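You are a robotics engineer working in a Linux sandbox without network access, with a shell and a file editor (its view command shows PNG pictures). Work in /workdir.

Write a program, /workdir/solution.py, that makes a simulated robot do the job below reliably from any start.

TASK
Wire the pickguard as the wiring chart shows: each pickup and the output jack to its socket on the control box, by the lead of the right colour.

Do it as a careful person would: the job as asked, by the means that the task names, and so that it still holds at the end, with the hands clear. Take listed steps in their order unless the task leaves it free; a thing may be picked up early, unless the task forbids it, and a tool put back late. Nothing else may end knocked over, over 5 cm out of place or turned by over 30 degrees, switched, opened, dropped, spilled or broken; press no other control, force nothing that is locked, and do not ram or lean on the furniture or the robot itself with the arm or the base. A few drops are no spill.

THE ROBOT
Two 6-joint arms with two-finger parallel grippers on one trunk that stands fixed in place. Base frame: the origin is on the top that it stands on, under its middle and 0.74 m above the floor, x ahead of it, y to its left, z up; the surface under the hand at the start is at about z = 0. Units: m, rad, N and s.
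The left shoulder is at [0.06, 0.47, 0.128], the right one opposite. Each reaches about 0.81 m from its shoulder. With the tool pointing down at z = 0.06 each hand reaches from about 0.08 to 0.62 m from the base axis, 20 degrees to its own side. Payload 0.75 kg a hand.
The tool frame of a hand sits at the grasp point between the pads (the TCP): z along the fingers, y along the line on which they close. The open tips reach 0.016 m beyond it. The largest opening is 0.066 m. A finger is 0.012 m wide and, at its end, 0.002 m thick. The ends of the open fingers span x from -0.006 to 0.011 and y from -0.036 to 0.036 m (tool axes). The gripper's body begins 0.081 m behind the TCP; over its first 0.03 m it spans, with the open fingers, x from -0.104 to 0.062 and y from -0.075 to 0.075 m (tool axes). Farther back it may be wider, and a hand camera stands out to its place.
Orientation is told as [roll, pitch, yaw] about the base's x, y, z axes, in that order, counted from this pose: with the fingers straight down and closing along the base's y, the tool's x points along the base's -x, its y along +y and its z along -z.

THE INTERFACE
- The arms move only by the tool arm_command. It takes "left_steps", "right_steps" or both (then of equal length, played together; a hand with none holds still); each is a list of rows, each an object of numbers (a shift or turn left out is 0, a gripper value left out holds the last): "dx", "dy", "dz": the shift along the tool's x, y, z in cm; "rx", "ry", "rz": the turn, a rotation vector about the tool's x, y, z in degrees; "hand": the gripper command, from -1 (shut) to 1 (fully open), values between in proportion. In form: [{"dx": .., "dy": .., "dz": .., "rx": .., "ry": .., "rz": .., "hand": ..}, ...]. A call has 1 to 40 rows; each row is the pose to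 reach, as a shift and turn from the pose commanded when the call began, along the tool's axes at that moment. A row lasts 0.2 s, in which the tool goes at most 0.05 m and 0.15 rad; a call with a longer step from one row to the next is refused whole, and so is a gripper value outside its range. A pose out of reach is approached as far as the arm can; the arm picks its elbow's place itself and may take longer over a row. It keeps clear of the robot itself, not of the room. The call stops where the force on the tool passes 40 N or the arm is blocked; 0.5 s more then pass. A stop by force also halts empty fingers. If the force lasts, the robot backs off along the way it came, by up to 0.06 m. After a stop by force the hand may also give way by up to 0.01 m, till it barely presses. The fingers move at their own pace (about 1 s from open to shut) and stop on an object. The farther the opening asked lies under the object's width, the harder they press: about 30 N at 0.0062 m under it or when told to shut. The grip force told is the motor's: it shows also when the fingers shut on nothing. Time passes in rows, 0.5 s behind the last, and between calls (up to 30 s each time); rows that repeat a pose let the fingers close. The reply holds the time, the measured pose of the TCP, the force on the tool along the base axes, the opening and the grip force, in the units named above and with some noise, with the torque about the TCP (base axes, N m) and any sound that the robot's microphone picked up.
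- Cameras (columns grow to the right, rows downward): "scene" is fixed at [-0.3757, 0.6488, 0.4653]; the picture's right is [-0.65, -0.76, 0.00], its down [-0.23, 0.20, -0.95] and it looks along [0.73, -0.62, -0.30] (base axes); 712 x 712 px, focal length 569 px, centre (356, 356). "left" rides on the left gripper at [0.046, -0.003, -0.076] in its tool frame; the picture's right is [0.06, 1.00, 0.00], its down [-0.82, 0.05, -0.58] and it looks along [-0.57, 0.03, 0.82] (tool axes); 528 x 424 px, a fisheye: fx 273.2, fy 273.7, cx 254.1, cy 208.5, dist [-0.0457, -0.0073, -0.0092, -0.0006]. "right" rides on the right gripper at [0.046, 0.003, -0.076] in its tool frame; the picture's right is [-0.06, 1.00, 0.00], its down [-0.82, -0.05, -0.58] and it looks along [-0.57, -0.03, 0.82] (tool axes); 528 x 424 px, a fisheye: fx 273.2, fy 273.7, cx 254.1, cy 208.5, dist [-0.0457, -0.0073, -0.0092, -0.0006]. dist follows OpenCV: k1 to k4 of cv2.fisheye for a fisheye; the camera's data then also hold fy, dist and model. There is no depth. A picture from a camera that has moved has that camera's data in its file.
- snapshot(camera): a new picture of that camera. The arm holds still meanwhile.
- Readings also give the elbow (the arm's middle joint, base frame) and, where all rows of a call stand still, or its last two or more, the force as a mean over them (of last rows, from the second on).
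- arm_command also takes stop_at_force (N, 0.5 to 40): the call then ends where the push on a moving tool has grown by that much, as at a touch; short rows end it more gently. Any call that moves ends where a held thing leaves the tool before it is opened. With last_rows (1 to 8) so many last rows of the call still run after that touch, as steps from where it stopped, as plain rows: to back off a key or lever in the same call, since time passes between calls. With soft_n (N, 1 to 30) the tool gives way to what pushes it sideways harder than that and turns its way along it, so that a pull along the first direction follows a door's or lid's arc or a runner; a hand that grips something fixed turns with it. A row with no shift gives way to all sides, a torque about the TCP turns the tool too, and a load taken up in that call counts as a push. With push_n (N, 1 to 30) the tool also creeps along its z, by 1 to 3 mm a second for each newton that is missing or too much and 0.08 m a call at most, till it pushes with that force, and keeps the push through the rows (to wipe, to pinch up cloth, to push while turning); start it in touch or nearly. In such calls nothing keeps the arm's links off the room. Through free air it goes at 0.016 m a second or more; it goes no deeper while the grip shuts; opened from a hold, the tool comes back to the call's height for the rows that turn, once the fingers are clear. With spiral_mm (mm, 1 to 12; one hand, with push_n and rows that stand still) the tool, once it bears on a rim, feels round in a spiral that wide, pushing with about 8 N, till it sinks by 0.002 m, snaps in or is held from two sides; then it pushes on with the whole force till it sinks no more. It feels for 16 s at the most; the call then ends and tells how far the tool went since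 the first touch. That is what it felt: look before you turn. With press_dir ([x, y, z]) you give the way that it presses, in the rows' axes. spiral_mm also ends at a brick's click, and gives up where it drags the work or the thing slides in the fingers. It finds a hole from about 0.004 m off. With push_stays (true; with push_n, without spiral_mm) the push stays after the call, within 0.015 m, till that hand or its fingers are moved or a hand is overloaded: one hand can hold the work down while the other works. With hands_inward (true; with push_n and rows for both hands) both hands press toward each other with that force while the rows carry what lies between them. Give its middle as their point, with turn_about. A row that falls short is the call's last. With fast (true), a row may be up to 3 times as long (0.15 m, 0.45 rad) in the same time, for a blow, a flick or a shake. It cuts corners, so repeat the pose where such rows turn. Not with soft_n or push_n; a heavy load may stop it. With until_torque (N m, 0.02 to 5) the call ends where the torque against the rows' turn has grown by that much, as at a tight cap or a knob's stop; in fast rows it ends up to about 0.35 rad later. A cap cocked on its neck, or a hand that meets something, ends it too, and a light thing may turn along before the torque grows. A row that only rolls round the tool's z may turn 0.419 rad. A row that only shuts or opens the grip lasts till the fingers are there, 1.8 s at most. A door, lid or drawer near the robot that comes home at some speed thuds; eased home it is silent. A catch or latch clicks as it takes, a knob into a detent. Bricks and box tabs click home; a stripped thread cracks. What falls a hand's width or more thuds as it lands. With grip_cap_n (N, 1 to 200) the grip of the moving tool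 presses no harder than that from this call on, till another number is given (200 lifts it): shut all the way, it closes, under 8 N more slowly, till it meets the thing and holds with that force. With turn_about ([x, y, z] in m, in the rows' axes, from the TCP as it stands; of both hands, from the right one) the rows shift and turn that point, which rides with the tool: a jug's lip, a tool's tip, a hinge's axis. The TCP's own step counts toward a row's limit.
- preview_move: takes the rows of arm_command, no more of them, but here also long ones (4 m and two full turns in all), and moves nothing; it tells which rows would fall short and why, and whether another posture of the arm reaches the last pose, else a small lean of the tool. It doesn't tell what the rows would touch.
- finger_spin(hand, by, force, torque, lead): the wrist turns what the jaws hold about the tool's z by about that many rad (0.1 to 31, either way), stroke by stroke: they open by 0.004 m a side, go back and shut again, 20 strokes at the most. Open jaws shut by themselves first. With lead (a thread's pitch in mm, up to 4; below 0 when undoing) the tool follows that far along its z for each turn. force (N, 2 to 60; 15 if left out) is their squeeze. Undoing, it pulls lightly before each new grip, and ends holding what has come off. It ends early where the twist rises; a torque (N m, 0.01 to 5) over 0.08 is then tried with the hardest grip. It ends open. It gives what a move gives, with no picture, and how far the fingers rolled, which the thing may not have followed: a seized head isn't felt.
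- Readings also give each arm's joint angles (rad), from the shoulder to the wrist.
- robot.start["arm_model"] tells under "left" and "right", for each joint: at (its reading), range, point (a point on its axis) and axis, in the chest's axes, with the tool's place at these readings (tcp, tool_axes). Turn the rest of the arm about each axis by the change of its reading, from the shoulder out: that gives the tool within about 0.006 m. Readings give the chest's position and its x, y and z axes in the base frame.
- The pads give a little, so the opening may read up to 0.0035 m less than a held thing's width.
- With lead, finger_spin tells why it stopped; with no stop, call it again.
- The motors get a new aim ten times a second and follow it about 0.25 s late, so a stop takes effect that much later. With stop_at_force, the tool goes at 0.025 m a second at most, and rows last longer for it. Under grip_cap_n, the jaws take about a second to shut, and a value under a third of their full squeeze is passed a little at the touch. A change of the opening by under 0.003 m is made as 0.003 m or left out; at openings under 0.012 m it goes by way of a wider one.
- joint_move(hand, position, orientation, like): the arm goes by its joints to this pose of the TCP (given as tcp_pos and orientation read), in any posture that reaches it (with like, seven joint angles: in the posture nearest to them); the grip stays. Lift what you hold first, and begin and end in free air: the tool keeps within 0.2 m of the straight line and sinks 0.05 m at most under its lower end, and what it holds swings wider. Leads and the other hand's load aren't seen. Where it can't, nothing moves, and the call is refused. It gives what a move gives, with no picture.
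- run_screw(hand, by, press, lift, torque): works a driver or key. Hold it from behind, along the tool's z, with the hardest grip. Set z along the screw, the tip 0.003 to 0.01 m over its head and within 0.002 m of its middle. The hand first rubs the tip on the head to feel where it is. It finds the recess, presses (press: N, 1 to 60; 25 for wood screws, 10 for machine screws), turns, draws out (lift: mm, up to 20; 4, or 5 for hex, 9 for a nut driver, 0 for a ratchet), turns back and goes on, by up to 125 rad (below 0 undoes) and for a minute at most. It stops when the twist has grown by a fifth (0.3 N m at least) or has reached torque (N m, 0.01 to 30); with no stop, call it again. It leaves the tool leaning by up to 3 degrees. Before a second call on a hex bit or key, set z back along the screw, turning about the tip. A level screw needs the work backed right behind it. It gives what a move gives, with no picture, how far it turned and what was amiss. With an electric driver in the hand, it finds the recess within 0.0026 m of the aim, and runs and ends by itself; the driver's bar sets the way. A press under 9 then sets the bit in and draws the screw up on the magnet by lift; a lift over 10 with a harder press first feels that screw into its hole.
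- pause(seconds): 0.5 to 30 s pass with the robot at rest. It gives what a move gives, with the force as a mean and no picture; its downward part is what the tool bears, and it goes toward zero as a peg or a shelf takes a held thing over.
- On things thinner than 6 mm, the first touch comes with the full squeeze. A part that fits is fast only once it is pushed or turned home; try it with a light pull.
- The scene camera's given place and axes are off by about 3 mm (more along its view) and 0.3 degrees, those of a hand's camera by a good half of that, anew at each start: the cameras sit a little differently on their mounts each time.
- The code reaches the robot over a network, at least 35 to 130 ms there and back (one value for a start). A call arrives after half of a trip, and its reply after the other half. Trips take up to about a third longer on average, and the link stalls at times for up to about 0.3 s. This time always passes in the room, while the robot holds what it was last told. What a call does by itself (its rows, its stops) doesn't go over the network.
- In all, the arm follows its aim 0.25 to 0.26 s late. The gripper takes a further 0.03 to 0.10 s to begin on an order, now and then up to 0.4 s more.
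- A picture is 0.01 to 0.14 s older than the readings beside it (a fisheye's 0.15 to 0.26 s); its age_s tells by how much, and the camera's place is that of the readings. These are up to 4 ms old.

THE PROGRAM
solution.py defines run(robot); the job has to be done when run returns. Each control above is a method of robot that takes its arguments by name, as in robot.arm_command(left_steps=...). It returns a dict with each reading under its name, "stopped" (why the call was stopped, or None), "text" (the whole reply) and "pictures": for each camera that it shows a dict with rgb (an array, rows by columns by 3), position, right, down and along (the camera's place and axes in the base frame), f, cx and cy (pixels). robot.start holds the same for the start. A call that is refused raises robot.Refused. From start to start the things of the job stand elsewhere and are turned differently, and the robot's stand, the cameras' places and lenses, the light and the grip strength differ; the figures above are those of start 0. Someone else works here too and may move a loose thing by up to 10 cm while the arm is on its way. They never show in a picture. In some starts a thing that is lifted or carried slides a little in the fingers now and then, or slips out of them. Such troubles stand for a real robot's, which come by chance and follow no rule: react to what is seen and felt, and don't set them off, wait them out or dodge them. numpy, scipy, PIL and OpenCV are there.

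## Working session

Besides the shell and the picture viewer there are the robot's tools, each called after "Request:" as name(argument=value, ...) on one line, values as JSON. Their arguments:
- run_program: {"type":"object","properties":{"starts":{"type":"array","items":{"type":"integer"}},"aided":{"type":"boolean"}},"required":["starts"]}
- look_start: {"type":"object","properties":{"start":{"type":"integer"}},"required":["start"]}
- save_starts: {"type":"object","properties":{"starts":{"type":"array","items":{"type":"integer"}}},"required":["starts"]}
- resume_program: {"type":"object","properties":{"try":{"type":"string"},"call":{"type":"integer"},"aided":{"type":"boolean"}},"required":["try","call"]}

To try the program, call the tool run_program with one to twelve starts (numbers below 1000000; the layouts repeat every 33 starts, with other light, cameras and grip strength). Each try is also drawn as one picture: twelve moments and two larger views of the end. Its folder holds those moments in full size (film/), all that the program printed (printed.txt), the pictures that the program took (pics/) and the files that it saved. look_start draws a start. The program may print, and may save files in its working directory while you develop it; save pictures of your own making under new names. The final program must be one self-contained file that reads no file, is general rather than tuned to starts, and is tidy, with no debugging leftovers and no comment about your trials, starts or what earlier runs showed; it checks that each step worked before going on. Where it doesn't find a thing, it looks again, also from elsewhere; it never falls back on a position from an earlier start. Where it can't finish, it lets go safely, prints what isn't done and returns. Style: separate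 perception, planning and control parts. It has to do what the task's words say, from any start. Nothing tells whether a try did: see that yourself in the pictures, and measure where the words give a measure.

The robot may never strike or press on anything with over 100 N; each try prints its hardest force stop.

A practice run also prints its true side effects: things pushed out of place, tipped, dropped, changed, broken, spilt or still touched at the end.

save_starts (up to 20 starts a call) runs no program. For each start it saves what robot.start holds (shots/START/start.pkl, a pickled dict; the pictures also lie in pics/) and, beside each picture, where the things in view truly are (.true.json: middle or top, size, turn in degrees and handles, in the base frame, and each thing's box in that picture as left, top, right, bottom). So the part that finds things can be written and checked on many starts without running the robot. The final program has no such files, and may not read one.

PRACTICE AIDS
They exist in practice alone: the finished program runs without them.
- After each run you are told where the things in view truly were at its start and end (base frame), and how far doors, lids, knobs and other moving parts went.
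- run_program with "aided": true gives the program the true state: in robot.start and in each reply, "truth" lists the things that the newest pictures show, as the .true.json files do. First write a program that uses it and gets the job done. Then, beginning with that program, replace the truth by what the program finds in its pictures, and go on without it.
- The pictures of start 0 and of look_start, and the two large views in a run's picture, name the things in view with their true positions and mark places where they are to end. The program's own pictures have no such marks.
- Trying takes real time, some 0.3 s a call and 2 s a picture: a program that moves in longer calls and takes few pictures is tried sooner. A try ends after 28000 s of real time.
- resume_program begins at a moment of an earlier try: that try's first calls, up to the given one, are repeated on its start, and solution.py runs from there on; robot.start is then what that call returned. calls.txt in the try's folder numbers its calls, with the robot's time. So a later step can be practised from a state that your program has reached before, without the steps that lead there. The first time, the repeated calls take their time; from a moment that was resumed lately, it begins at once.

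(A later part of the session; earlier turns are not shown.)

```bash
cd /workdir && cat src/c_plan.py && cat src/d_arm.py
```

```text
# ============================================================================
# Planning
# ============================================================================

# The wiring chart: each lead's colour and its two sockets, in the order in which they are plugged.
WIRING = {"blue": ("B", "BRIDGE"), "yellow": ("M", "MIDDLE"), "red": ("OUT", "JACK"), "white": ("N", "NECK")}
CORD_LENGTH = {"blue": 0.235, "yellow": 0.295, "red": 0.20, "white": 0.335}
# The span of y before the board in which a cord can swing without leaving the bench or meeting other work.
OPEN_SPAN = (-0.19, 0.22)

GRIP_DEPTH = 0.0102     # from the TCP down to the axis of a plug that is taken with the finger tips on the table
# A finger's inner and outer faces: distance out from the pad, and height over the tip.
FINGER_SECTION = [(0.0, 0.0), (0.002, 0.0), (0.005, 0.010), (0.011, 0.026), (0.022, 0.05)]
# Openings with which a plug is taken, each with the hand's distance to the left of the plug.
FINGER_GAPS = [(0.022, 0.0), (0.017, 0.0), (0.018, 0.003), (0.018, -0.003)]
EYE = np.array([-0.046, 0.0, 0.076])     # about where a hand has its camera, in the hand frame
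ARM_LENGTH, HAND_LENGTH = 0.596, 0.2     # shoulder to wrist with the elbow still bent; wrist to TCP
REACH = 0.58                             # from the shoulder, with the fingers down on the table
WRIST_TURN = 2.8                         # of the hand, either way from the direction of the arm
TRAVEL_HEIGHT, CARRY_HEIGHT = 0.10, 0.08
PARKED = {"right": (0.28, -0.45, 0.22), "left": (0.28, 0.40, 0.22)}

# Hand poses from which the bench is searched for the board, and for leads.
BOARD_SEARCH = [(0.36, -0.19, 0.20), (0.30, -0.22, 0.24), (0.38, -0.28, 0.22), (0.33, -0.12, 0.22)]
LOOKOUTS = ([("right", place, 0.0) for place in
             [(0.25, -0.45), (0.39, -0.47), (0.20, -0.28), (0.31, -0.28), (0.18, -0.10), (0.30, -0.10), (0.24, 0.03)]]
            + [("left", place, 0.0) for place in [(0.19, 0.14), (0.30, 0.14), (0.41, 0.15), (0.50, 0.22)]]
            + [("right", place, 1.5) for place in [(0.25, -0.38), (0.25, -0.20), (0.25, -0.03), (0.37, -0.35)]]
            + [("right", place, -1.2) for place in [(0.20, -0.32), (0.36, -0.20), (0.33, -0.05), (0.48, -0.46)]])
LOOKOUT_HEIGHT, LOOKOUT_PITCH = 0.16, 0.3

# Hand poses in the board frame, varied enough to tell the joints' offsets from the camera's.
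SURVEY_POSES = {
    "right": [((-0.03, -0.17, 0.11), (0, 0.15, 0)), ((-0.06, -0.20, 0.09), (0, -0.3, 0.3)),
              ((-0.05, -0.05, 0.10), (0, -0.2, 0)), ((-0.14, 0.0, 0.11), (0, -0.1, 0.2)),
              ((-0.04, 0.11, 0.10), (0, 0.1, 0)), ((0.0, 0.08, 0.14), (0, 0, -1.2)),
              ((-0.02, 0.0, 0.16), (0.35, 0.3, 0)), ((0.02, -0.08, 0.14), (0, 0, 1.3)),
              ((-0.05, -0.10, 0.13), (0, 0.45, 0.6)), ((0.0, 0.0, 0.17), (0, 0.1, 2.6))],
    "left": [((-0.05, 0.22, 0.14), (0, -0.1, -0.8)), ((-0.06, 0.19, 0.11), (0, -0.25, 0)),
             ((-0.16, 0.20, 0.11), (0, -0.2, -0.4)), ((-0.08, 0.21, 0.11), (-0.35, 0.2, 0.2)),
             ((0.0, 0.25, 0.12), (0, -0.1, -1.57)), ((0.04, 0.25, 0.15), (0.2, 0, -2.3)),
             ((-0.14, 0.30, 0.13), (0, -0.45, -0.9))]}


def socket_views(board, socket):
    """Hand poses that show a socket, as (side, position, angles): from above, and aslant to get out of glare."""
    for side, sideways, pitch, yaw in (("right", 0.0, 0.1, 0.0), ("right", -0.12, -0.3, 1.5), ("right", 0.0, 0.1, -1.3),
                                       ("right", 0.12, 0.1, -1.57), ("left", 0.12, -0.3, -1.5)):
        angles = (0, pitch, board.pose[2] + yaw)
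        yield side, board.to_base([-0.01, SOCKETS[socket] + sideways, 0.18]) - hand_axes(angles) @ EYE, angles


def bearing(hand, position):
    """Direction and distance of a place from a hand's shoulder."""
    x, y = position[:2] - hand.chain.points[0, :2]
    return np.arctan2(y, x), np.hypot(x, y)


def lifted(hand, position, angles, height):
    """The pose at a height above a position, drawn toward the shoulder where it would be out of reach."""
    place = np.r_[position[:2], height]
    wrist = place + HAND_LENGTH * hand_axes(angles)[:, 2] - hand.chain.points[1]
    excess = np.hypot(*wrist[:2]) - np.sqrt(ARM_LENGTH ** 2 - wrist[2] ** 2)
    return place - max(excess, 0) * unit(wrist * [1, 1, 0]), angles


def lookouts_near(place):
    """The lookouts as (side, position, angles), those that see a place best first."""
    def cost(lookout):
        _, position, yaw = lookout
        return np.linalg.norm(position - 0.04 * heading(yaw)[:2] - place[:2]) + 0.08 * (yaw != 0)

    return [(side, (*position, LOOKOUT_HEIGHT), (0, LOOKOUT_PITCH, yaw))
            for side, position, yaw in sorted(LOOKOUTS, key=cost)]


class Grasp:
    """A way to take a plug: by which arm, which way round, and with what lean of the hand."""

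    def __init__(self, side, plug, backwards, lean, yaw):
        self.side, self.plug, self.backwards, self.lean, self.yaw = side, plug, backwards, lean, yaw
        self.along, self.aside, self.opening = 0.0, 0.0, 0.022
        self.cost, self.blocked, self.crowded, self.places = 0.0, 0.0, False, []
        self.partner = None     # the lead's other plug, where it lies beside this one

    @property
    def ready_to_insert(self):
        return self.side == "right" and not self.backwards and self.lean == 0 and not self.crowded

    @property
    def angles(self):
        yaw = self.yaw + wrap(self.plug.yaw + np.pi * self.backwards - self.yaw)
        return np.array([0.0, np.clip(self.plug.pitch, -0.6, 0.6) * (-1) ** self.backwards + self.lean, yaw])

    @property
    def position(self):
        angles = self.angles
        return self.holding_at(self.plug.at(self.along) + self.aside * hand_axes(angles)[:, 1], angles)

    def holding_at(self, centre, angles):
        """Where the hand is when it has the plug at a place."""
        return centre + hand_axes(angles)[:, 2] * (GRIP_DEPTH + 0.006 * abs(self.lean))

    def repeats(self, other):
        return ((self.side, self.backwards, self.lean) == (other.side, other.backwards, other.lean)
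                and np.linalg.norm(self.plug.centre - other.plug.centre) < 0.01)

    def swept_points(self, nearest):
        """Points on the ground that the finger tips pass as they shut, from so near the plug's axis outward."""
        reach = self.opening / 2 + 0.004
        local = level_grid((-0.011, -reach), (0.005, reach + 1e-4), -0.014, 0.001).reshape(-1, 3)
        return self.position + local[np.abs(local[:, 1] + self.aside) > nearest] @ hand_axes(self.angles).T

    def meets_board(self, board, margin, depth=0.003):
        """Whether the open fingers, thicker by a margin, would sink so deep into the board or what stands on it."""
        local = [(x, side * (self.opening / 2 + out + margin * (out > 0)), up - 0.016)
                 for x in (-0.010, -0.004, 0.003) for side in (-1, 1) for out, up in FINGER_SECTION]
        points = self.position + np.array(local) @ hand_axes(self.angles).T
        ground = ground_height(board, points)
        return np.any((ground > 0) & (ground - points[:, 2] > depth))

    def fit_fingers(self, sighting, board):
        """Choose the hand's place at the plug and the opening that keep the fingers clearest of cords and board."""
        choices = []
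        for along, (opening, aside) in itertools.product((0.0, 0.002, -0.002, -0.004), FINGER_GAPS):
            self.along, self.opening, self.aside = along, opening, aside
            others = sighting.share(sighting.other_leads, self.swept_points(0.0055))
            blocked = (others + sighting.share(sighting.own_lead, self.swept_points(0.008))
                       + 0.15 * self.meets_board(board, 0.002) + self.meets_board(board, -0.001))
            cost = blocked + 2 * abs(along) - 3 * opening + 12 * abs(aside)
            choices.append((cost, blocked, others > 0.025, along, opening, aside))
        _, self.blocked, self.crowded, self.along, self.opening, self.aside = min(choices)

    def set_to_rake(self, board):
        """Put a finger over the edge that the plug lies against, to rake it away; gives whether the edge is low."""
        left, right = ground_height(board, self.plug.centre + np.outer((0.012, -0.012), hand_axes(self.angles)[:, 1]))
        self.along, self.opening, self.aside = 0.0, 0.018, 0.003 * np.sign(right - left)
        return self.aside != 0 and self.lean == 0 and not self.meets_board(board, 0.0, BOARD_TOP + 0.003)


def grasps_of(hands, plug, leans):
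    """The grasps on a plug that the arms' reach and the wrists allow."""
    for (side, hand), backwards, lean in itertools.product(hands.items(), (False, True), leans):
        direction, distance = bearing(hand, plug.centre)
        twist = wrap(plug.yaw + np.pi * backwards - direction)
        if distance < REACH and abs(twist) < WRIST_TURN:
            yield Grasp(side, plug, backwards, lean, direction + twist)


class LeadPlanner:
    """Plans how to move one lead without winding up its cord or sweeping things away with it."""

    def __init__(self, hands, board, colour, filled, others):
        self.hands, self.board, self.colour, self.others = hands, board, colour, others
        first, second = WIRING[colour]
        self.anchor = first if first in filled else second if second in filled else None
        self.socket = second if self.anchor == first else first

    def from_anchor(self, place):
        """The way from where the cord leaves its plugged end to a place, in the board frame."""
        return self.board.to_local(place)[:2] - (-0.04, SOCKETS[self.anchor])

    def strain(self, place, slack):
        """How much farther a place is from the lead's plugged end than a length of cord reaches with ease."""
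        return 0.0 if self.anchor is None else max(np.linalg.norm(self.from_anchor(place)) - 0.75 * slack, 0.0)

    def easy_turn(self, plug, partner):
        """The turn that points a plug at the sockets and unwinds its cord."""
        pin = wrap(plug.yaw - self.board.pose[2])
        if self.anchor is not None:
            x, y = self.from_anchor(plug.centre)
            chord = np.arctan2(y, x) % (2 * np.pi)
            return 2 * np.pi * (SOCKETS[self.socket] < SOCKETS[self.anchor]) - chord - wrap(pin - chord)
        if partner is not None:
            sense = -np.sign(np.cross(plug.axis, partner.centre - plug.centre)[2])
            return sense * (-sense * pin % (2 * np.pi))
        return -pin

    def open_places(self):
        """Places on the table before the board, each with a cost for its distance from the socket and other plugs."""
        for x, y in itertools.product((-0.21, -0.18, -0.15, -0.12), np.linspace(*OPEN_SPAN, 15)):
            place = self.board.to_base([x, y, PLUG_RADIUS + 0.002])
            if 0.21 < bearing(self.hands["right"], place)[1] < 0.52:
                yield place, (2 * abs(y - SOCKETS[self.socket]) + 4 * abs(x + 0.175)
                              + sum(np.linalg.norm(place - other.centre) < 0.045 for other in self.others))

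    def resting_places(self, grasp, easy):
        """Hand poses that lay a held plug ready for the right hand, as (cost, position, angles), the best first."""
        hand, pin, poses = self.hands[grasp.side], grasp.plug.yaw - self.board.pose[2], []
        for place, cost in self.open_places():
            direction, distance = bearing(hand, place)
            way = np.linalg.norm(place - grasp.plug.centre)
            cost += way + (way < 0.04) + 50 * (self.strain(place, CORD_LENGTH[self.colour]) + max(distance - 0.55, 0))
            for rest in np.radians([-60, -30, 0, 30, 60, 90, 120]):
                # The cord may turn the plug back a good way, and the right hand must still be able to take it.
                awkward = max(abs(rest - bearing(self.hands["right"], place)[0]) - 1.5, 0)
                twist = wrap(grasp.yaw + rest - pin - direction)
                if abs(twist) < WRIST_TURN - 0.1:
                    angles = np.array([0.0, grasp.lean, direction + twist])
                    turning = turn_cost(angles[2] - grasp.yaw - rest, easy) + 0.1 * abs(rest) + 0.5 * awkward
                    poses.append((cost + turning, grasp.holding_at(place, angles), angles))
        return sorted(poses, key=lambda pose: pose[0])

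    def plug_grasps(self, plugs, tried):
        """All ways to take one of the plugs: the most direct first, those tried before late."""
        options, middle = [], self.board.to_base([-0.2, np.mean(OPEN_SPAN), 0])
        for plug in plugs:
            partner = next((other for other in plugs if other is not plug and plug.axis @ other.axis > 0.5
                            and np.linalg.norm(other.centre - plug.centre) < 0.08), None)
            easy = self.easy_turn(plug, partner)
            # A plug's cord swings toward its partner as it turns; that side should be the open bench.
            swing = 0.0 if partner is None else unit(partner.centre - plug.centre) @ unit(middle - plug.centre)
            for grasp in grasps_of(self.hands, plug, (0, 0.4, -0.4)):
                grasp.partner, grasp.places = partner, self.resting_places(grasp, easy)
                distance = bearing(self.hands[grasp.side], plug.centre)[1]
                grasp.cost = (turn_cost(self.board.pose[2] - grasp.yaw, easy) if grasp.ready_to_insert
                              else 2 + grasp.places[0][0])
                grasp.cost += (2 * abs(grasp.lean) + 4 * (plug.score < 0.7) - plug.score - 0.7 * swing
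                               + 5 * max(0.22 - distance, distance - 0.5, 0)
                               + 1.5 * sum(grasp.repeats(other) for other in tried))
                options.append(grasp)
        return sorted(options, key=lambda grasp: grasp.cost)

    def cord_grasps(self, cords, stuck, tried):
        """Ways to take the cord near a stuck plug and pull it into the open, the best first."""
        options = []
        for cord in cords:
            tail = np.linalg.norm(cord.centre - stuck)
            for grasp in grasps_of(self.hands, cord, (0,)):
                hand, slack = self.hands[grasp.side], CORD_LENGTH[self.colour] - tail
                grasp.places = sorted(
                    ((10 * abs(np.linalg.norm(place - cord.centre) - 0.07) + 6 * self.board.to_local(place)[0]
                      + 50 * max(self.strain(place, slack) - self.strain(cord.centre, slack), 0)
                      + 50 * max(bearing(hand, place)[1] - 0.55, 0), place + 0.02 * UP, grasp.angles)
                     for place, _ in self.open_places()), key=lambda pose: pose[0])
                grasp.cost = (10 * tail + grasp.places[0][0] + 0.3 * (grasp.side == "left")
                              + 0.2 * abs(grasp.yaw - bearing(hand, cord.centre)[0])
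                              + sum(grasp.repeats(other) for other in tried))
                if tail > 0.03 and not grasp.meets_board(self.board, 0.002):
                    options.append(grasp)
        return sorted(options, key=lambda grasp: grasp.cost)


def turn_cost(angle, easy):
    """The cost of turning a plug by an angle: high if that is the other way round than the easy turn."""
    return abs(angle) * (0.1 if abs(angle - easy) < np.pi else 2.0)


def sliding_poses(board, position, angles, grasp):
    """Where a held plug goes first, so that its loop of cord swings away from the other work.

    The loop is stiff: it swings toward a plug that is pulled or lifted, and away from one that is pushed.
    """
    forward, inward = heading(grasp.plug.yaw), heading(grasp.plug.yaw + np.pi / 2)
    inward *= -np.sign(inward @ board.axes[:, 1])
    lane = position + np.outer(np.linspace(0, 0.06, 7), inward)[:, None] + np.outer((-0.03, 0, 0.03), forward)
    if (grasp.partner is None or board.to_local(position)[1] < OPEN_SPAN[1]
            or ground_height(board, lane).max() > BOARD_TOP):
        return []
    position = position + forward * (-0.018 if (grasp.partner.centre - position) @ inward > 0 else 0.025)
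    return [(position + 0.015 * inward, angles), (position + 0.06 * inward + 0.03 * UP, angles)]


def turning_pose(hand, board, position, angles):
    """Where a held plug goes, turned as little as can be, before it may be turned; None if it may be turned at once."""
    x, y, _ = board.to_local(position)
    if OPEN_SPAN[0] < y < OPEN_SPAN[1]:
        return None
    place = board.to_base([min(x, -0.13), np.clip(y, *OPEN_SPAN), CARRY_HEIGHT])
    direction = bearing(hand, place)[0]
    return place, np.array([0.0, angles[1], direction + np.clip(angles[2] - direction, -2.7, 2.7)])


def is_spanned(socket, filled):
    """Whether a lead that is plugged in at both ends runs across the way to a socket."""
    return any({first, second} <= filled and within(SOCKETS[socket], sorted((SOCKETS[first], SOCKETS[second])))
               for first, second in WIRING.values())


class Line:
    """The line along which a held plug goes into a socket, aimed so far left of and above the hole."""

    def __init__(self, board, socket, held, aim=(0, 0)):
        self.axes, self.axis = board.axes, board.axes[:, 0]
        self.hole = board.socket(socket) + self.axes[:, 1:] @ aim
        self.tip = held.at(PIN_TIP)
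        self.angles = np.array([0.0, -held.pitch, board.pose[2]])

    def pose(self, depth, above=0.0):
        """The hand's pose with the pin's tip that deep, and that far above the line."""
        return self.hole + depth * self.axis + above * UP - hand_axes(self.angles) @ self.tip, self.angles

    def tip_of(self, arm):
        """How deep the pin's tip is, and how far left of and above the line."""
        return (arm.position + hand_axes(arm.angles) @ self.tip - self.hole) @ self.axes

    def stray(self, arm):
        return np.linalg.norm(self.tip_of(arm)[1:])

    def centre_on(self, arm):
        """Shift the line sideways to where the pin is."""
        self.hole = self.hole + self.axes[:, 1:] @ self.tip_of(arm)[1:]


# ============================================================================
# Control: one arm
# ============================================================================

FULL_OPENING = 0.066
DEAD_BAND = np.array([3.0, 0.0, 7.0, 3.0, 4.0, 3.0]) * 1e-3    # joint lag that friction holds, rad
SHOULDER_BAND = 0.032                                           # the same for the shoulder, per m of reach
STIFFNESS = np.array([75.0, 260.0, 220.0, 55.0, 100.0, 6.3])     # N m per rad of joint lag
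JOINT_TOLERANCE = np.array([0.7, 0.7, 0.9, 1.2, 1.2, 2.4]) * 1e-3
JOINT_MARGIN = 0.07
LONGEST_LAG = 0.069     # of the hand behind its aim; an arm that lags more counts as blocked
TOUCH_FORCE = 8.5       # more than the joints' friction shows as the hand sinks


class Unreachable(Exception):
    """The arm can't get to a pose."""


class Arm:
    """One arm, moved in true poses: joint offsets and joint friction are made up for."""

    def __init__(self, robot, hand):
        self.robot, self.hand, self.side, self.chain = robot, hand, hand.side, hand.chain
        self.clicks = 0     # heard during this arm's moves
        self.read(robot.start)
        self.aim = self.q.copy()

    def read(self, reply):
        self.reply = reply
        self.clicks += "snap" in str(reply.get("heard"))
        self.width = reply[self.side + "_gripper_width"]
        q = np.array(reply[self.side + "_joint angles"])[MOVING_JOINTS]
        position, _, jac = self.chain.forward(q)
        gain = jac[:3].T @ np.linalg.inv(jac[:3] @ jac[:3].T + 0.02 * np.eye(3))
        self.q = q + gain @ (reply[self.side + "_tcp_pos"] - position)

    def look(self):
        self.read(self.robot.pause(seconds=0.5))
        return View(self.hand, self.robot.snapshot(camera=self.side)["pictures"][self.side], self.q, self.width)

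    @property
    def position(self):
        return self.chain.forward(self.q + self.hand.offset)[0]

    @property
    def angles(self):
        """True roll, pitch and yaw; the yaw counts whole turns of the wrist."""
        angles = Rotation.from_matrix(self.chain.forward(self.q + self.hand.offset)[1] @ TOOL_DOWN).as_euler("xyz")
        wound = np.sign(self.chain.axes[0, 2]) * (self.q[0] - self.q[5])
        angles[2] = wound + wrap(angles[2] - wound)
        return angles

    def joints_for(self, position, angles, seed):
        q = self.chain.inverse(position, tool_axes(angles), seed + self.hand.offset)
        if q is None:
            raise Unreachable
        q = q - self.hand.offset
        low, high = self.chain.limits.T
        low, high = np.minimum(low + JOINT_MARGIN, self.q - 0.02), np.maximum(high - JOINT_MARGIN, self.q + 0.02)
        if np.any((q < low) | (q > high)):
            raise Unreachable
        return q

    def path(self, stations, step=0.035, swing=0.13):
        """Joint angles along straight lines through (position, angles) stations."""
        position, angles, q, path = self.position, self.angles, self.q, []
        for to_position, to_angles in stations:
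            shift, rotation = np.subtract(to_position, position), np.subtract(to_angles, angles)
            count = int(np.ceil(max(np.linalg.norm(shift) / step, np.linalg.norm(rotation) / swing, 0.01)))
            for part in np.arange(1, count + 1) / count:
                q = self.joints_for(position + part * shift, angles + part * rotation, q)
                path.append(q)
            position, angles = np.array(to_position, float), np.array(to_angles, float)
        return path

    def can_follow(self, stations):
        """Whether the stations are in reach and clear of the robot's own body."""
        try:
            path = self.path(stations, 0.05, 0.3)
        except Unreachable:
            return False
        path = path[::-1][::1 + len(path) // 40][::-1]
        return "fall short" not in self.robot.preview_move(**{self.side + "_steps": self.rows(path)})["text"]

    def route(self, position, angles, *then, height=TRAVEL_HEIGHT):
        """Stations that lead over the things on the bench to a pose, from which further ones can follow; or None."""
        here, position, now = self.position, np.array(position, float), self.angles
        rise = [lifted(self.hand, here, now, height)] if here[2] < height - 0.01 else []
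        over = [lifted(self.hand, position, angles, height)] if position[2] < height - 0.01 else []
        direction = bearing(self.hand, (here + position) / 2)[0]
        open_air = np.r_[self.chain.points[0, :2], height + 0.03] + 0.34 * heading(direction)
        for detour in ([], [(open_air, now), (open_air, angles)]):
            stations = rise + detour + over + [(position, angles)]
            if self.can_follow(stations + list(then)):
                return stations
        return None

    def go(self, position, angles, opening=None, tolerance=0.015, height=TRAVEL_HEIGHT):
        stations = self.route(position, angles, height=height)
        if stations is None:
            raise Unreachable
        self.move(*stations, opening=opening, tolerance=tolerance)

    def move(self, *stations, opening=None, step=0.035, tolerance=0.004):
        self.play(self.path(stations, step), opening)
        position, angles = stations[-1]
        for _ in range(4):
            if (np.linalg.norm(self.position - position) < tolerance
                    and np.linalg.norm(self.angles - angles) < 0.01 + 8 * tolerance):
                return
            if self.reply["stopped"] or np.linalg.norm(self.position - position) > 0.03:
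                #D note('move fell short', self.position - position, self.reply['text'].split('\n')[-2:])
                raise Unreachable
            self.play([self.joints_for(position, angles, self.q)])

    def draw_back(self):
        """Draw the hand back along its fingers."""
        position = self.position + 0.045 * hand_axes(self.angles)[:, 2]
        self.move(lifted(self.hand, position, self.angles, position[2]), tolerance=0.012)

    def park(self):
        """Go out of the way with open fingers; by the joints where no straight way is free."""
        position, angles = np.array(PARKED[self.side]), np.zeros(3)
        try:
            self.go(position, angles, opening=FULL_OPENING)
        except Unreachable:
            self.draw_back()
            self.play([self.joints_for(position, angles, self.chain.rest)], FULL_OPENING)

    def touch_down(self, position, angles, deepest):
        """Lower the hand along its fingers to a pose, and at most so far beyond it, till the tips meet something."""
        up = hand_axes(angles)[:, 2]
        self.move((position + 0.022 * up, angles), tolerance=0.003)
        step = 0.0015 if bearing(self.hand, position)[1] > 0.36 else 0.001
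        for height in (0.016, 0.012, 0.009, 0.006, *np.arange(0.004, -deepest - 1e-4, -step)):
            self.play([self.joints_for(position + height * up, angles, self.q)])
            lag, force = (self.position - position) @ up - height, self.reply[self.side + "_force"] @ up
            #D note('  down', round(height * 1000, 1), (self.position - position) @ hand_axes(angles) * 1000, self.reply[self.side + '_force'])
            if self.reply["stopped"] or force > TOUCH_FORCE / (1 + (lag > 0.003)) or lag > 0.01:
                self.relax()
                return

    def rise_to(self, height):
        """Raise the hand by a few millimetres."""
        place, angles = np.r_[self.position[:2], height], self.angles
        for _ in range(5):
            if abs(self.position[2] - height) > 0.0006:
                self.play([self.joints_for(place, angles, self.q)])
            #D note('  rise', (self.position - place) * 1000)

    def play(self, path, opening=None):
        """Follow a joint path in free air, with each joint's aim ahead by its dead band."""
        q, lead, aims = self.q.copy(), self.aim - self.q, []
        for target in path:
            moves = np.abs(target - q) > JOINT_TOLERANCE
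            lead = np.where(moves, np.sign(target - q) * self.band(target), lead)
            q = np.where(moves, target, q)
            aims.append(q + lead)
        before = path[-2] if len(path) > 1 else self.q
        self.send(aims, opening)
        # A joint that has just moved rests at the edge of its dead band, which tells where its aim is.
        band = self.band(self.q)
        lead = np.clip(self.aim - self.q, -band, band)
        self.aim = self.q + np.where((self.q - before) * np.sign(lead) > 0.002, np.sign(lead) * band, lead)

    def band(self, q):
        return DEAD_BAND + np.eye(6)[1] * SHOULDER_BAND * bearing(self.hand, self.chain.forward(q)[0])[1]

    def press(self, position, angles, lead, force, point):
        """Aim at a pose, and beyond it by the joint lag that makes the hand push with a force at a point.

        Gives whether the arm keeps that up. An overloaded arm may drop its aim without a stop being told.
        """
        q = self.joints_for(position, angles, self.q)
        jac = self.chain.forward(q + self.hand.offset)[2]
        lag = jac.T @ np.r_[force, np.cross(point - position, force)] / STIFFNESS
        self.send([q + lead + lag * LONGEST_LAG / max(np.linalg.norm(jac[:3] @ lag), LONGEST_LAG)])
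        asked = STIFFNESS[0] * (self.aim[0] - self.q[0])
        borne = -jac[:, 0] @ np.r_[self.reply[self.side + "_force"], self.reply[self.side + "_ft_torque"]]
        #D note('  torque %.2f %.2f' % (asked, borne))
        if abs(asked) > 2 and borne / asked < 0.4:
            #D note('DROPPED AIM', asked, borne)
            self.aim = self.q.copy()
            return False
        return not self.reply["stopped"]

    def relax(self):
        self.send([self.q])

    def grip(self, opening):
        self.send([self.aim], opening)
        if self.reply["stopped"]:
            self.send([self.aim], opening)

    def rows(self, aims):
        """Joint aims as shifts and turns of the tool; the turns count on beyond half a turn."""
        position, axes, _ = self.chain.forward(self.aim)
        rows, turned = [], np.zeros(3)
        for aim in aims:
            to_position, to_axes, _ = self.chain.forward(aim)
            short = rotvec(axes.T @ to_axes)
            turned = short - 2 * np.pi * unit(short) if np.linalg.norm(short - turned) > np.pi else short
            values = np.r_[axes.T @ (to_position - position) * 100, np.degrees(turned)]
            rows.append(dict(zip(("dx", "dy", "dz", "rx", "ry", "rz"), map(float, values))))
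        return rows

    def send(self, aims, opening=None):
        """Play joint aims as rows of arm_command, with more put between them where a step would be too long."""
        spaced = [self.aim]
        for aim in aims:
            last = spaced[-1]
            (a, a_axes, _), (b, b_axes, _) = self.chain.forward(last), self.chain.forward(aim)
            count = 1 + int(max(np.linalg.norm(b - a) / 0.046, np.linalg.norm(rotvec(a_axes.T @ b_axes)) / 0.143))
            spaced += [last + (aim - last) * k / count for k in range(1, count + 1)]
        for first in range(1, len(spaced), 18):
            rows = self.rows(spaced[first:first + 18])
            if opening is not None:
                rows = [dict(row, hand=float(np.clip(2 * opening / FULL_OPENING - 1, -1, 1))) for row in rows]
            self.read(self.robot.arm_command(**{self.side + "_steps": rows}))
            self.aim = spaced[first + len(rows) - 1].copy()
            #D if self.reply['stopped'] or 'out of reach' in self.reply['text']: note('STOP', self.reply['text'].split('\n')[-1][:150])
            if self.reply["stopped"] or "out of reach" in self.reply["text"]:
                self.aim = self.q.copy()
                return
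```

```bash
cd /workdir && cat src/a_geom.py src/b_plug.py src/b_qheld.py src/b_view.py
```

```text
import contextlib
import itertools

import numpy as np
import cv2
from scipy import ndimage
from scipy.interpolate import CubicSpline
from scipy.spatial.transform import Rotation

# ============================================================================
# Geometry
# ============================================================================

TOOL_DOWN = np.diag([-1.0, 1.0, -1.0])
UP = np.array([0.0, 0.0, 1.0])
MOVING_JOINTS = [0, 1, 3, 4, 5, 6]


def turn(rotvec):
    """Rotation matrix of a rotation vector."""
    return cv2.Rodrigues(np.asarray(rotvec, float))[0]


def rotvec(matrix):
    return Rotation.from_matrix(matrix).as_rotvec()


def nearest_rotation(matrix):
    u, _, vt = np.linalg.svd(matrix)
    return u @ vt


def hand_axes(angles):
    """Axes of the hand frame for [roll, pitch, yaw]: with the fingers down, x is ahead, y left and z up."""
    return Rotation.from_euler("xyz", angles).as_matrix()


def tool_axes(angles):
    return hand_axes(angles) @ TOOL_DOWN


def wrap(angle):
    return (angle + np.pi) % (2 * np.pi) - np.pi


def within(value, span):
    return span[0] < value < span[1]


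def heading(yaw):
    return np.array([np.cos(yaw), np.sin(yaw), 0.0])


def unit(vector):
    return vector / (np.linalg.norm(vector, axis=-1, keepdims=True) + 1e-12)


class Chain:
    """Kinematics of one arm."""

    def __init__(self, start, side):
        model = start["arm_model"][side]
        chest = np.array(start["chest position"])
        self.rest = np.array(model["at"])[MOVING_JOINTS]
        self.limits = np.array(model["range"])[MOVING_JOINTS]
        self.points = np.array(model["point"])[MOVING_JOINTS] + chest
        self.axes = unit(np.array(model["axis"])[MOVING_JOINTS])
        self.tcp = np.array(model["tcp"]) + chest
        self.tool = nearest_rotation(np.array(model["tool_axes"]).T)

    def forward(self, q):
        """Tool position, tool axes and Jacobian at the joint angles q."""
        rot, shift = np.eye(3), np.zeros(3)
        axes, points = np.empty((6, 3)), np.empty((6, 3))
        for i in range(6):
            axes[i], points[i] = rot @ self.axes[i], rot @ self.points[i] + shift
            rot = rot @ turn(self.axes[i] * (q[i] - self.rest[i]))
            shift = points[i] - rot @ self.points[i]
        position = rot @ self.tcp + shift
        return position, rot @ self.tool, np.vstack([np.cross(axes, position - points).T, axes.T])

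    def inverse(self, position, axes, seed):
        """Joint angles near seed that give the pose, or None."""
        q = np.array(seed, float)
        for _ in range(40):
            here, rot, jac = self.forward(q)
            error = np.r_[position - here, rotvec(axes @ rot.T)]
            if np.abs(error).max() < 1e-5:
                return q
            step = np.linalg.solve(jac.T @ jac + 1e-6 * np.eye(6), jac.T @ error)
            q += step * min(1.0, 0.3 / np.abs(step).max())
        return None


# ============================================================================
# Perception: plugs and leads
# ============================================================================

COLOURS = ("white", "yellow", "blue", "red")
PLUG_RADIUS = 0.005
CORD_RADIUS = 0.0016
BODY_HALF = 0.012       # a plug's place is the middle of its body
BOOT_MIDDLE = -0.0175
PIN_TIP = 0.0255
BOARD_TOP = 0.010
BOARD_LOW, BOARD_HIGH = np.array([-0.074, -0.224]), np.array([0.117, 0.232])
GUARD_OUTLINE = np.vstack([(BAND_INNER + BAND_WIDTH * BAND_INTO)[BAND_INNER[:, 1] < 0.1861][:105, :2],
                           [(0.075, -0.11), (0.075, 0.0), (0.105, 0.14), (0.105, 0.21), (-0.06, 0.216)]])


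class Plug:
    """A plug's place and the direction of its pin."""

    def __init__(self, centre, yaw, pitch, score=0.0):
        self.centre, self.yaw, self.pitch, self.score = np.array(centre, float), yaw, pitch, score

    @property
    def axis(self):
        return axis_of(self.yaw, self.pitch)

    def at(self, along):
        return self.centre + np.multiply.outer(along, self.axis)


def axis_of(yaw, pitch):
    """Direction for a yaw and a pitch; a positive pitch points down."""
    return np.stack([np.cos(yaw) * np.cos(pitch), np.sin(yaw) * np.cos(pitch), -np.sin(pitch) + 0 * yaw], -1)


def ground_height(board, points):
    """Height of what lies under the points: table, board, pickguard or block."""
    local = board.to_local(np.reshape(points, (-1, 3)))
    height = BOARD_TOP * np.all((local[:, :2] > BOARD_LOW) & (local[:, :2] < BOARD_HIGH), axis=1)
    outline = GUARD_OUTLINE.astype(np.float32)
    for i in np.flatnonzero(height):
        if cv2.pointPolygonTest(outline, (float(local[i, 0]), float(local[i, 1])), False) >= 0:
            height[i] = GUARD_TOP
    over = np.all((local[:, None, :2] > BLOCKS[:, :2, 0]) & (local[:, None, :2] < BLOCKS[:, :2, 1]), axis=2)
    return np.maximum(height, (over * BLOCKS[:, 2, 1]).max(1)).reshape(np.shape(points)[:-1])


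def ramp(values, low, high):
    return np.clip((values - low) / (high - low), 0, 1)


def colour_maps(view):
    """For each lead's colour, how much each pixel looks like it, from 0 to 1."""
    logs = np.log(cv2.GaussianBlur(view.rgb, (0, 0), 0.6) + 8)
    warm, pale = logs[..., 0] - logs[..., 1], logs[..., 1] - logs[..., 2]
    grey = (np.abs(warm) < 0.15) & (np.abs(pale) < 0.2) & (logs[..., 1] > 4.2) & (view.free > 0)
    if grey.sum() > 500:
        warm, pale = warm - np.median(warm[grey]), pale - np.median(pale[grey])
    dimmest = view.rgb.min(-1)
    usual = cv2.medianBlur(dimmest.astype(np.uint8), 61).astype(np.float32)
    lit = ramp(view.rgb.max(-1), 20, 40)
    return {"blue": lit * ramp(-warm - pale, 0.2, 0.6),
            "red": lit * ramp(warm - pale, 0.15, 0.55) * ramp(warm, 0.2, 0.5),
            "yellow": lit * ramp(pale - 2 * warm, 0.12, 0.34) * ramp(warm, -0.25, -0.1) * ramp(pale, 0.15, 0.3),
            "white": (ramp(np.log((dimmest + 8) / (usual + 8)), 0.05, 0.19)
                      * ramp(-np.hypot(warm, pale), -0.22, -0.12) * ramp(dimmest, 70, 100))}


def bright_lines(view):
    """How much each pixel is part of something narrow and bright, unlike the light beside a shadow; from 0 to 1."""
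    logs = np.log(cv2.GaussianBlur(view.rgb.min(-1), (0, 0), 1.2) + 8)
    return ramp(cv2.morphologyEx(logs, cv2.MORPH_TOPHAT, cv2.getStructuringElement(cv2.MORPH_ELLIPSE, (27, 27))),
                0.12, 0.22)


def board_whites(view, board):
    """Mask of the board's own white parts: border, labels and sockets."""
    mask, camera = np.zeros(view.free.shape, np.uint8), view.camera
    inner, into = BAND_INNER, BAND_INTO
    for a, b in zip(inner - 0.002 * into, inner + (BAND_WIDTH + 0.002) * into):
        ends = camera.project(board.to_base([a, b]))
        thickness = 1 + int(0.003 * view.hand.focal[0] / np.linalg.norm(board.to_base(a) - camera.position))
        cv2.line(mask, *ends.round().astype(int).tolist(), 1, thickness)
    for low, high, z in (((-0.058, 0.037), (-0.042, 0.218), GUARD_TOP), ((-0.062, -0.212), (-0.040, -0.172), BOARD_TOP),
                         ((-0.004, -0.125), (0.11, 0.222), GUARD_TOP), ((0.0, -0.21), (0.07, 0.18), 0.05)):
        corners = np.array([(*low, z), (low[0], high[1], z), (*high, z), (high[0], low[1], z), (*low, z)])
        cv2.fillPoly(mask, [camera.project(board.to_base(subdivided(corners, 0.01))).round().astype(np.int32)], 1)
    return mask > 0


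class Sighting:
    """What one view shows of the loose plugs of one colour."""

    def __init__(self, view, colour, board=None, seated=()):
        self.camera, maps = view.camera, colour_maps(view)
        known = view.free > 0
        if board is not None:
            whites = board_whites(view, board)
            maps["white"] *= ~whites
            known &= ~whites | (colour != "white")
        covered = np.zeros(known.shape, np.uint8)
        for plug in seated:
            thickness = int(0.013 * view.hand.focal[0] / np.linalg.norm(plug.centre - self.camera.position)) + 2
            cv2.line(covered, *self.camera.project(plug.at(np.array([-0.018, 0.012]))).round().astype(int).tolist(),
                     1, thickness)
        self.known = (known & (covered == 0)).astype(np.float32)
        self.signal = ((maps[colour] - 0.5) * self.known).astype(np.float32)
        maps["white"] *= bright_lines(view)
        self.own_lead = maps.pop(colour).astype(np.float32)
        self.other_leads = np.max(list(maps.values()), 0).astype(np.float32)

    def scores(self, centres, axes, margin):
        """How well the outlines of plugs at these places fit: 1 at best, 0 where nothing is seen."""
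        along, across, towards, weight = outline_probes(margin).T
        sight = unit(centres - self.camera.position)
        side = unit(np.cross(axes, sight))
        rim = np.cross(side, axes) * -np.sign((axes * sight).sum(-1, keepdims=True))
        points = (centres[:, None] + along[:, None] * axes[:, None] + across[:, None] * side[:, None]
                  + towards[:, None] * rim[:, None])
        return sample(self.signal, self.camera.project(points)) @ weight * 2 / np.abs(weight).sum()

    def share(self, lead_map, points):
        """The share of the points at which a map shows a lead."""
        return sample(lead_map, self.camera.project(points)).mean()


def outline_probes(margin):
    """Points just inside (weight above 0) and just outside a plug's outline: along, across, towards the eye, weight."""
    probes = []
    sides = [(s, 0.0051, 1) for s in np.linspace(-0.009, 0.009, 7)]
    sides += [(-0.0145, 0.0037, 1.5), (-0.017, 0.0033, 1.5), (-0.0195, 0.0028, 1.5)]
    for along, radius, weight in sides:
        for side in (-1, 1):
            probes += [(along, side * (radius - margin), 0, weight), (along, side * (radius + margin), 0, -weight)]
    for angle in np.radians([40, 55, 125, 140]):
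        for sign in (-1, 1):
            probes.append((BODY_HALF - 1.2 * sign * margin, 0.0049 * np.cos(angle), 0.0049 * np.sin(angle), 2 * sign))
    probes += [(-0.024, 0, 0, 1.5), (-0.027, 0, 0, 1.5), (0.021, 0, 0, -1.5), (0.031, 0, 0, -1.5)]
    return np.array(probes)


def best_of(score, start, spread, rounds=10, count=250):
    """The parameters near start with the highest score, by ever narrower random search."""
    chance = np.random.default_rng(0)
    mean, shape = np.array(start, float), np.diag(np.square(spread))
    for _ in range(rounds):
        tries = chance.multivariate_normal(mean, shape, count, method="eigh")
        elite = tries[np.argsort(-score(tries))[:count // 8]]
        mean, shape = elite.mean(0), 0.75 * np.cov(elite.T) + 0.25 * shape
    return mean, score(mean[None])[0]


def find_plugs(sighting, board):
    """The plugs that one view shows, taken to lie level on what is under them; the clearest first."""
    camera = sighting.camera
    thickness = cv2.distanceTransform((sighting.signal > 0).astype(np.uint8), cv2.DIST_L2, 5)
    rows, columns = np.nonzero((thickness >= 1.9) & (thickness == cv2.dilate(thickness, np.ones((9, 9)))))
    yaws, found, tried = np.radians(np.arange(0, 360, 12)), [], []
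    for i in np.argsort(-thickness[rows, columns])[:120]:
        ray = camera.rays([columns[i], rows[i]])
        if ray[2] > -0.35:
            continue
        for level in (GUARD_TOP, BOARD_TOP, 0.0):
            seed = camera.position + ray * (level + PLUG_RADIUS - camera.position[2]) / ray[2]
            if ground_height(board, seed) >= level:
                break
        size = thickness[rows[i], columns[i]] * np.linalg.norm(seed - camera.position) / camera.hand.focal[0]
        behind = board.to_local(seed)[0] > 0.1 and BOARD_LOW[1] < board.to_local(seed)[1] < BOARD_HIGH[1]
        if behind or not 0.0028 < size < 0.009 or any(np.linalg.norm(seed - other) < 0.006 for other in tried):
            continue
        tried.append(seed)
        axes = np.repeat(axis_of(yaws, 0.0), 7, 0)
        centres = seed + axes * np.tile(np.linspace(-0.009, 0.009, 7), len(yaws))[:, None]
        scores = sighting.scores(centres, axes, 0.0018)
        if scores.max() > 0.4:
            best = scores.argmax()
            x, score = best_of(lambda x: sighting.scores(np.c_[x[:, :2], np.full(len(x), seed[2])],
                                                         axis_of(x[:, 2], 0.0), 0.0013),
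                               np.r_[centres[best, :2], yaws[best // 7]], [0.002, 0.002, 0.1], 5, 80)
            found.append(Plug(np.r_[x[:2], seed[2]], x[2], 0.0, score))
    return distinct([plug for plug in found if plug.score > 0.5])


def distinct(plugs):
    """The plugs without repeats, the clearest first."""
    kept = []
    for plug in sorted(plugs, key=lambda plug: -plug.score):
        if all(np.linalg.norm((plug.centre - other.centre)[:2]) > 0.012 for other in kept):
            kept.append(plug)
    return kept


def nearest(plugs, place, radius):
    """The plugs within a radius of a place, the nearest first."""
    def distance(plug):
        return np.linalg.norm(plug.centre - place)

    return sorted((plug for plug in plugs if distance(plug) < radius), key=distance)


def fit_plug(sightings, guess):
    """The plug near guess that fits several views; its score is that of the worst of them."""
    def scores(x, margin):
        return np.array([sighting.scores(x[:, :3], axis_of(x[:, 3], x[:, 4]), margin) for sighting in sightings])

    x = np.r_[guess.centre, guess.yaw, guess.pitch]
    free = np.array([1, 1, len(sightings) > 1, 1, len(sightings) > 1])
    for margin, spread in ((0.0018, [0.003, 0.003, 0.004, 0.1, 0.15]), (0.0007, [0.001, 0.001, 0.0015, 0.03, 0.06])):
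        x, _ = best_of(lambda x: scores(x, margin).mean(0), x, free * spread)
    #D if 'SPY' in globals(): note('  views', scores(x[None], 0.0013).ravel())
    return Plug(x[:3], x[3], x[4], (scores(x[None], 0.0013).min() + scores(x[None], 0.0013).mean()) / 2)


def settled(plug, board):
    """The plug laid exactly level on what is under it, if that is how it seems to lie; else the plug as it is."""
    rear, front = ground_height(board, plug.at(np.array([-BODY_HALF, BODY_HALF])))
    tilted = abs(plug.pitch) > (0.12 if plug.score > 0.85 else 0.35)
    if rear != front or tilted or not -0.003 < plug.centre[2] - PLUG_RADIUS - rear < 0.0042:
        return plug
    return Plug(np.r_[plug.centre[:2], rear + PLUG_RADIUS], plug.yaw, 0.0, plug.score)


def find_cords(sighting, board):
    """Straight stretches of a lead's cord that lie on the bare table, each given as a plug lying there."""
    camera = sighting.camera
    thickness = cv2.distanceTransform((sighting.signal > 0).astype(np.uint8), cv2.DIST_L2, 5)
    rows, columns = np.nonzero((thickness > 0) & (thickness == cv2.dilate(thickness, np.ones((3, 3)))))
    rays = camera.rays(np.c_[columns, rows])
    rays = rays[rays[:, 2] < -0.55]
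    seeds = camera.position + rays * (CORD_RADIUS - camera.position[2]) / rays[:, 2:]
    yaws = np.radians(np.arange(0, 180, 7.5))
    along = axis_of(yaws, 0.0)[:, None] * np.linspace(-0.012, 0.012, 9)[:, None]
    across = np.cross(UP, axis_of(yaws, 0.0))[:, None] * 0.0055
    found = []
    for seed in seeds[ground_height(board, seeds) == 0]:
        on, left, right = (sample(sighting.signal, camera.project(seed + along + side * across)).mean(1)
                           for side in (0, 1, -1))
        scores = on - np.maximum(left, right)
        found.append(Plug(np.r_[seed[:2], PLUG_RADIUS], yaws[scores.argmax()], 0.0, scores.max()))
    return distinct([cord for cord in found if cord.score > 0.7])


def plug_in_socket(board, socket):
    return Plug(board.socket(socket) - BODY_HALF * board.axes[:, 0], board.pose[2], 0.0)


def measure_gap(view, colour, board, socket):
    """How clearly a view shows a plug of the colour in a socket (up to 1), and how far that plug is from home."""
    sighting, home = Sighting(view, colour), plug_in_socket(board, socket)

    def scores(x, margin):
        centres = home.centre + np.c_[-x[:, 0], x[:, 1], 0 * x[:, 0]] @ board.axes.T
        return sighting.scores(centres, axis_of(home.yaw + x[:, 2], 0.0), margin)

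    gaps = np.arange(-0.002, 0.012, 0.0005)
    start = gaps[scores(np.c_[gaps, 0 * gaps, 0 * gaps], 0.0013).argmax()]
    x, _ = best_of(lambda x: scores(x, 0.0008), [start, 0, 0], [0.001, 0.0006, 0.02], 6, 120)
    #D note('gap', socket, x * 1000, scores(x[None], 0.0013))
    return scores(x[None], 0.0013)[0] * (abs(x[1]) < 0.003 and x[0] < 0.0085), x[0]


def cord_at_socket(view, colour, board, socket):
    """How clearly a view shows another lead's cord along a socket's face, on both sides of its plug; up to 1."""
    sighting = Sighting(view, colour, board)
    beside = level_grid((-0.006, 0.0065), (0.0001, 0.009), SOCKET_HEIGHT - 0.003, 0.001)
    sides = board.to_base(np.array([beside, beside * [1, -1, 1]]) + [0, SOCKETS[socket], 0])
    return sample(sighting.other_leads, sighting.camera.project(sides)).max(1).mean(1).min()


def is_plugged_in(plug, board, sockets):
    """Whether a plug that was taken to lie on the pickguard is rather in one of the sockets."""
    x, y, _ = board.to_local(plug.centre)
    return (-0.021 < x < 0 and abs(wrap(plug.yaw - board.pose[2])) < 0.3
            and any(abs(y - SOCKETS[socket]) < 0.012 for socket in sockets))


# ============================================================================
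# Perception: the plug between the fingers
# ============================================================================

HEIGHT_NOISE = 0.0006       # of a held plug's height, as one picture tells it


def pin_probes(margin):
    """Points inside (weight above 0) and outside the pin's outline in the picture: along, across, upward, weight."""
    probes = [(0.0275 - 1.3 * margin, 0, 0, 5), (0.0275 + 1.3 * margin, 0, 0, -5)]
    for along, side in itertools.product((0.020, 0.0225, 0.025), (-1, 1)):
        probes += [(along, side * (0.0016 - margin), 0, 1), (along, side * (0.0016 + margin), 0, -1)]
    return np.array(probes)


def boot_probes(margin):
    """The same for the boot and the body's shoulder."""
    probes = []
    for side in (-1, 1):
        for along, radius in ((-0.015, 0.0035), (-0.017, 0.0031), (-0.019, 0.0028)):
            probes += [(along, side * (radius - margin), 0, 1), (along, side * (radius + margin), 0, -1)]
        for along, across, upward in ((-0.0212, 0.0021, -0.0012), (-0.0112, 0.0046, -0.002)):
            probes += [(along + margin, side * across, upward, 2), (along - margin, side * across, upward, -2)]
    return np.array(probes)


def find_held(view, colour, expected):
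    """The held plug in the hand frame, from a view with its pin over the board; the expected one if that is unclear."""
    camera = view.hand.camera_on_tool().carried(np.zeros(3), TOOL_DOWN)
    logs = np.log(cv2.GaussianBlur(view.rgb, (0, 0), 0.8) + 8)
    warmth = logs[..., 0] - logs[..., 2]
    ahead = sample(warmth, camera.project(level_grid((0.028, -0.004), (0.036, 0.004), expected.centre[2], 0.001)))
    metal, coloured = ramp(1 - warmth / max(np.percentile(ahead, 75), 0.2), 0, 0.7), colour_maps(view)[colour]
    frame, spread = hand_axes((0, expected.pitch, 0)).T, np.array([0.004, 0.001, 0.0025])

    def fits(shifts, margin):
        return np.array([sample(signal, camera.project(expected.centre + shifts[:, None] + probes[:, :3] @ frame))
                         @ probes[:, 3] * 2 / np.abs(probes[:, 3]).sum()
                         for signal, probes in ((metal, pin_probes(margin)), (coloured, boot_probes(margin)))])

    shift = np.zeros(3)
    for margin, width, count in ((0.0013, 1.2, 600), (0.0006, 0.3, 200)):
        shift, _ = best_of(lambda x: fits(x, margin).mean(0) - 0.012 * ((x / spread) ** 2).sum(1),
                           shift, width * spread, 6, count)
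    pin, boot = fits(shift[None], 0.001)[:, 0]
    if pin < 0.6 or boot < 0.5:
        return expected
    shift[2] -= np.clip(shift[2], -HEIGHT_NOISE, HEIGHT_NOISE)
    return Plug(expected.centre + shift, 0.0, expected.pitch, min(pin, boot))


def as_tilted(held, expected):
    """The held plug with its pin's tip kept, but the tip's odd height put down to a tilt: one view can't tell which."""
    pitch = held.pitch + np.clip((expected.centre[2] - held.centre[2]) / PIN_TIP, -0.2, 0.2)
    return Plug(held.at(PIN_TIP) - PIN_TIP * axis_of(0.0, pitch), 0.0, pitch, held.score)


# ============================================================================
# Perception: cameras
# ============================================================================

# A finger's outline as its camera sees it: tool x, distance out from the pad, tool z.
FINGER_OUTLINE = np.array([
    (0.008, 0.0, 0.016), (-0.001, 0.0, 0.016), (-0.0135, 0.0, -0.058), (-0.03, 0.0, -0.09), (0.0, 0.09, -0.09),
    (0.014, 0.09, -0.025), (0.014, 0.028, -0.025), (0.014, 0.0124, -0.029), (0.008, 0.002, 0.016)])
FIELD_RADIUS = 270      # px
LOWEST_ROW = 385


class Hand:
    """Where one hand and its camera truly are, given the joint readings."""

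    def __init__(self, start, side):
        self.side = side
        self.chain = Chain(start, side)
        picture = start["pictures"][side]
        self.focal = np.array([picture["f"], picture["fy"]])
        self.centre = np.array([picture["cx"], picture["cy"]])
        self.distortion = np.array(picture["dist"])
        axes = tool_axes(start[side + "_orientation"])
        self.mount = axes.T @ (np.array(picture["position"]) - start[side + "_tcp_pos"])
        self.mount_axes = axes.T @ self.given_axes(picture)
        # Joint offsets, shift and turn of the camera on its mount, and the px by which white things grow.
        self.errors = np.zeros(13)

    @staticmethod
    def given_axes(picture):
        return nearest_rotation(np.array([picture["right"], picture["down"], picture["along"]]).T)

    @property
    def offset(self):
        return self.errors[:6]

    def joints_at(self, picture, seed):
        """The joint readings that belong to a picture."""
        axes = self.given_axes(picture) @ self.mount_axes.T
        q = self.chain.inverse(np.array(picture["position"]) - axes @ self.mount, axes, seed)
        return seed if q is None else q

    def camera_on_tool(self):
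        return Camera(self, self.mount + self.errors[6:9], turn(self.errors[9:12]) @ self.mount_axes)

    def camera(self, q):
        position, axes, _ = self.chain.forward(q + self.offset)
        return self.camera_on_tool().carried(position, axes)


class Camera:
    """A hand's fisheye camera at a place."""

    def __init__(self, hand, position, axes):
        self.hand, self.position, self.axes = hand, position, axes

    def carried(self, position, axes):
        return Camera(self.hand, position + axes @ self.position, axes @ self.axes)

    def bend(self, angle):
        return 1 + np.polyval(np.r_[self.hand.distortion[::-1], 0], np.minimum(angle, 1.3) ** 2)

    def project(self, points):
        local = (points - self.position) @ self.axes
        radius = np.hypot(local[..., 0], local[..., 1]) + 1e-12
        angle = np.arctan2(radius, local[..., 2])
        return local[..., :2] * (angle * self.bend(angle) / radius)[..., None] * self.hand.focal + self.hand.centre

    def rays(self, pixels):
        flat = (np.asarray(pixels, float) - self.hand.centre) / self.hand.focal
        radius = np.linalg.norm(flat, axis=-1) + 1e-12
        angle = radius
        for _ in range(10):
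            angle = radius / self.bend(angle)
        return np.concatenate([flat * (np.sin(angle) / radius)[..., None], np.cos(angle)[..., None]], -1) @ self.axes.T


class View:
    """A hand camera's picture with the joint readings at which it was taken."""

    def __init__(self, hand, picture, seed, opening):
        self.hand = hand
        self.q = hand.joints_at(picture, seed)
        self.rgb = np.asarray(picture["rgb"], np.float32)
        self.free = self.unhidden(opening)

    @property
    def camera(self):
        return self.hand.camera(self.q)

    def unhidden(self, opening):
        """Mask of the pixels that show the room, not the fingers."""
        mask = np.zeros(self.rgb.shape[:2], np.uint8)
        cv2.circle(mask, tuple(int(c) for c in self.hand.centre), FIELD_RADIUS, 1, -1)
        mask[LOWEST_ROW:] = 0
        for side in (-1, 1):
            outline = subdivided(np.vstack([FINGER_OUTLINE, FINGER_OUTLINE[:1]]), 0.004)
            outline[:, 1] = side * (outline[:, 1] + opening / 2)
            cv2.fillPoly(mask, [self.hand.camera_on_tool().project(outline).round().astype(np.int32)], 0)
        return cv2.erode(mask, np.ones((9, 9), np.uint8), borderValue=0).astype(np.float32)

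    def shows(self, pixels):
        return sample(self.free, pixels) > 0.99

    def seen_from_above(self, points):
        """The colours at points of a level grid, and where they are known."""
        pixels = self.camera.project(points)
        return sample(self.rgb, pixels), self.shows(pixels)


def sample(image, pixels):
    """Values of an image at an array of (column, row) places; zero outside it."""
    flat = np.asarray(pixels, np.float32).reshape(-1, 2)
    padded = np.pad(flat, ((0, -len(flat) % 256), (0, 0))).reshape(-1, 256, 2)
    values = cv2.remap(image, padded, None, cv2.INTER_LINEAR)
    return values.reshape((-1,) + image.shape[2:])[:len(flat)].reshape(np.shape(pixels)[:-1] + image.shape[2:])


def level_grid(low, high, z, pitch):
    """Points of a level grid; rows run along x, columns along y."""
    x, y = np.meshgrid(np.arange(low[0], high[0], pitch), np.arange(low[1], high[1], pitch), indexing="ij")
    return np.stack([x, y, np.full_like(x, z)], -1)


def subdivided(points, pitch):
    """Points along a polyline, about pitch apart."""
    length = np.r_[0, np.cumsum(np.linalg.norm(np.diff(points, axis=0), axis=1))]
    stations = np.linspace(0, length[-1], int(length[-1] / pitch) + 2)
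    return np.stack([np.interp(stations, length, column) for column in points.T], -1)
```

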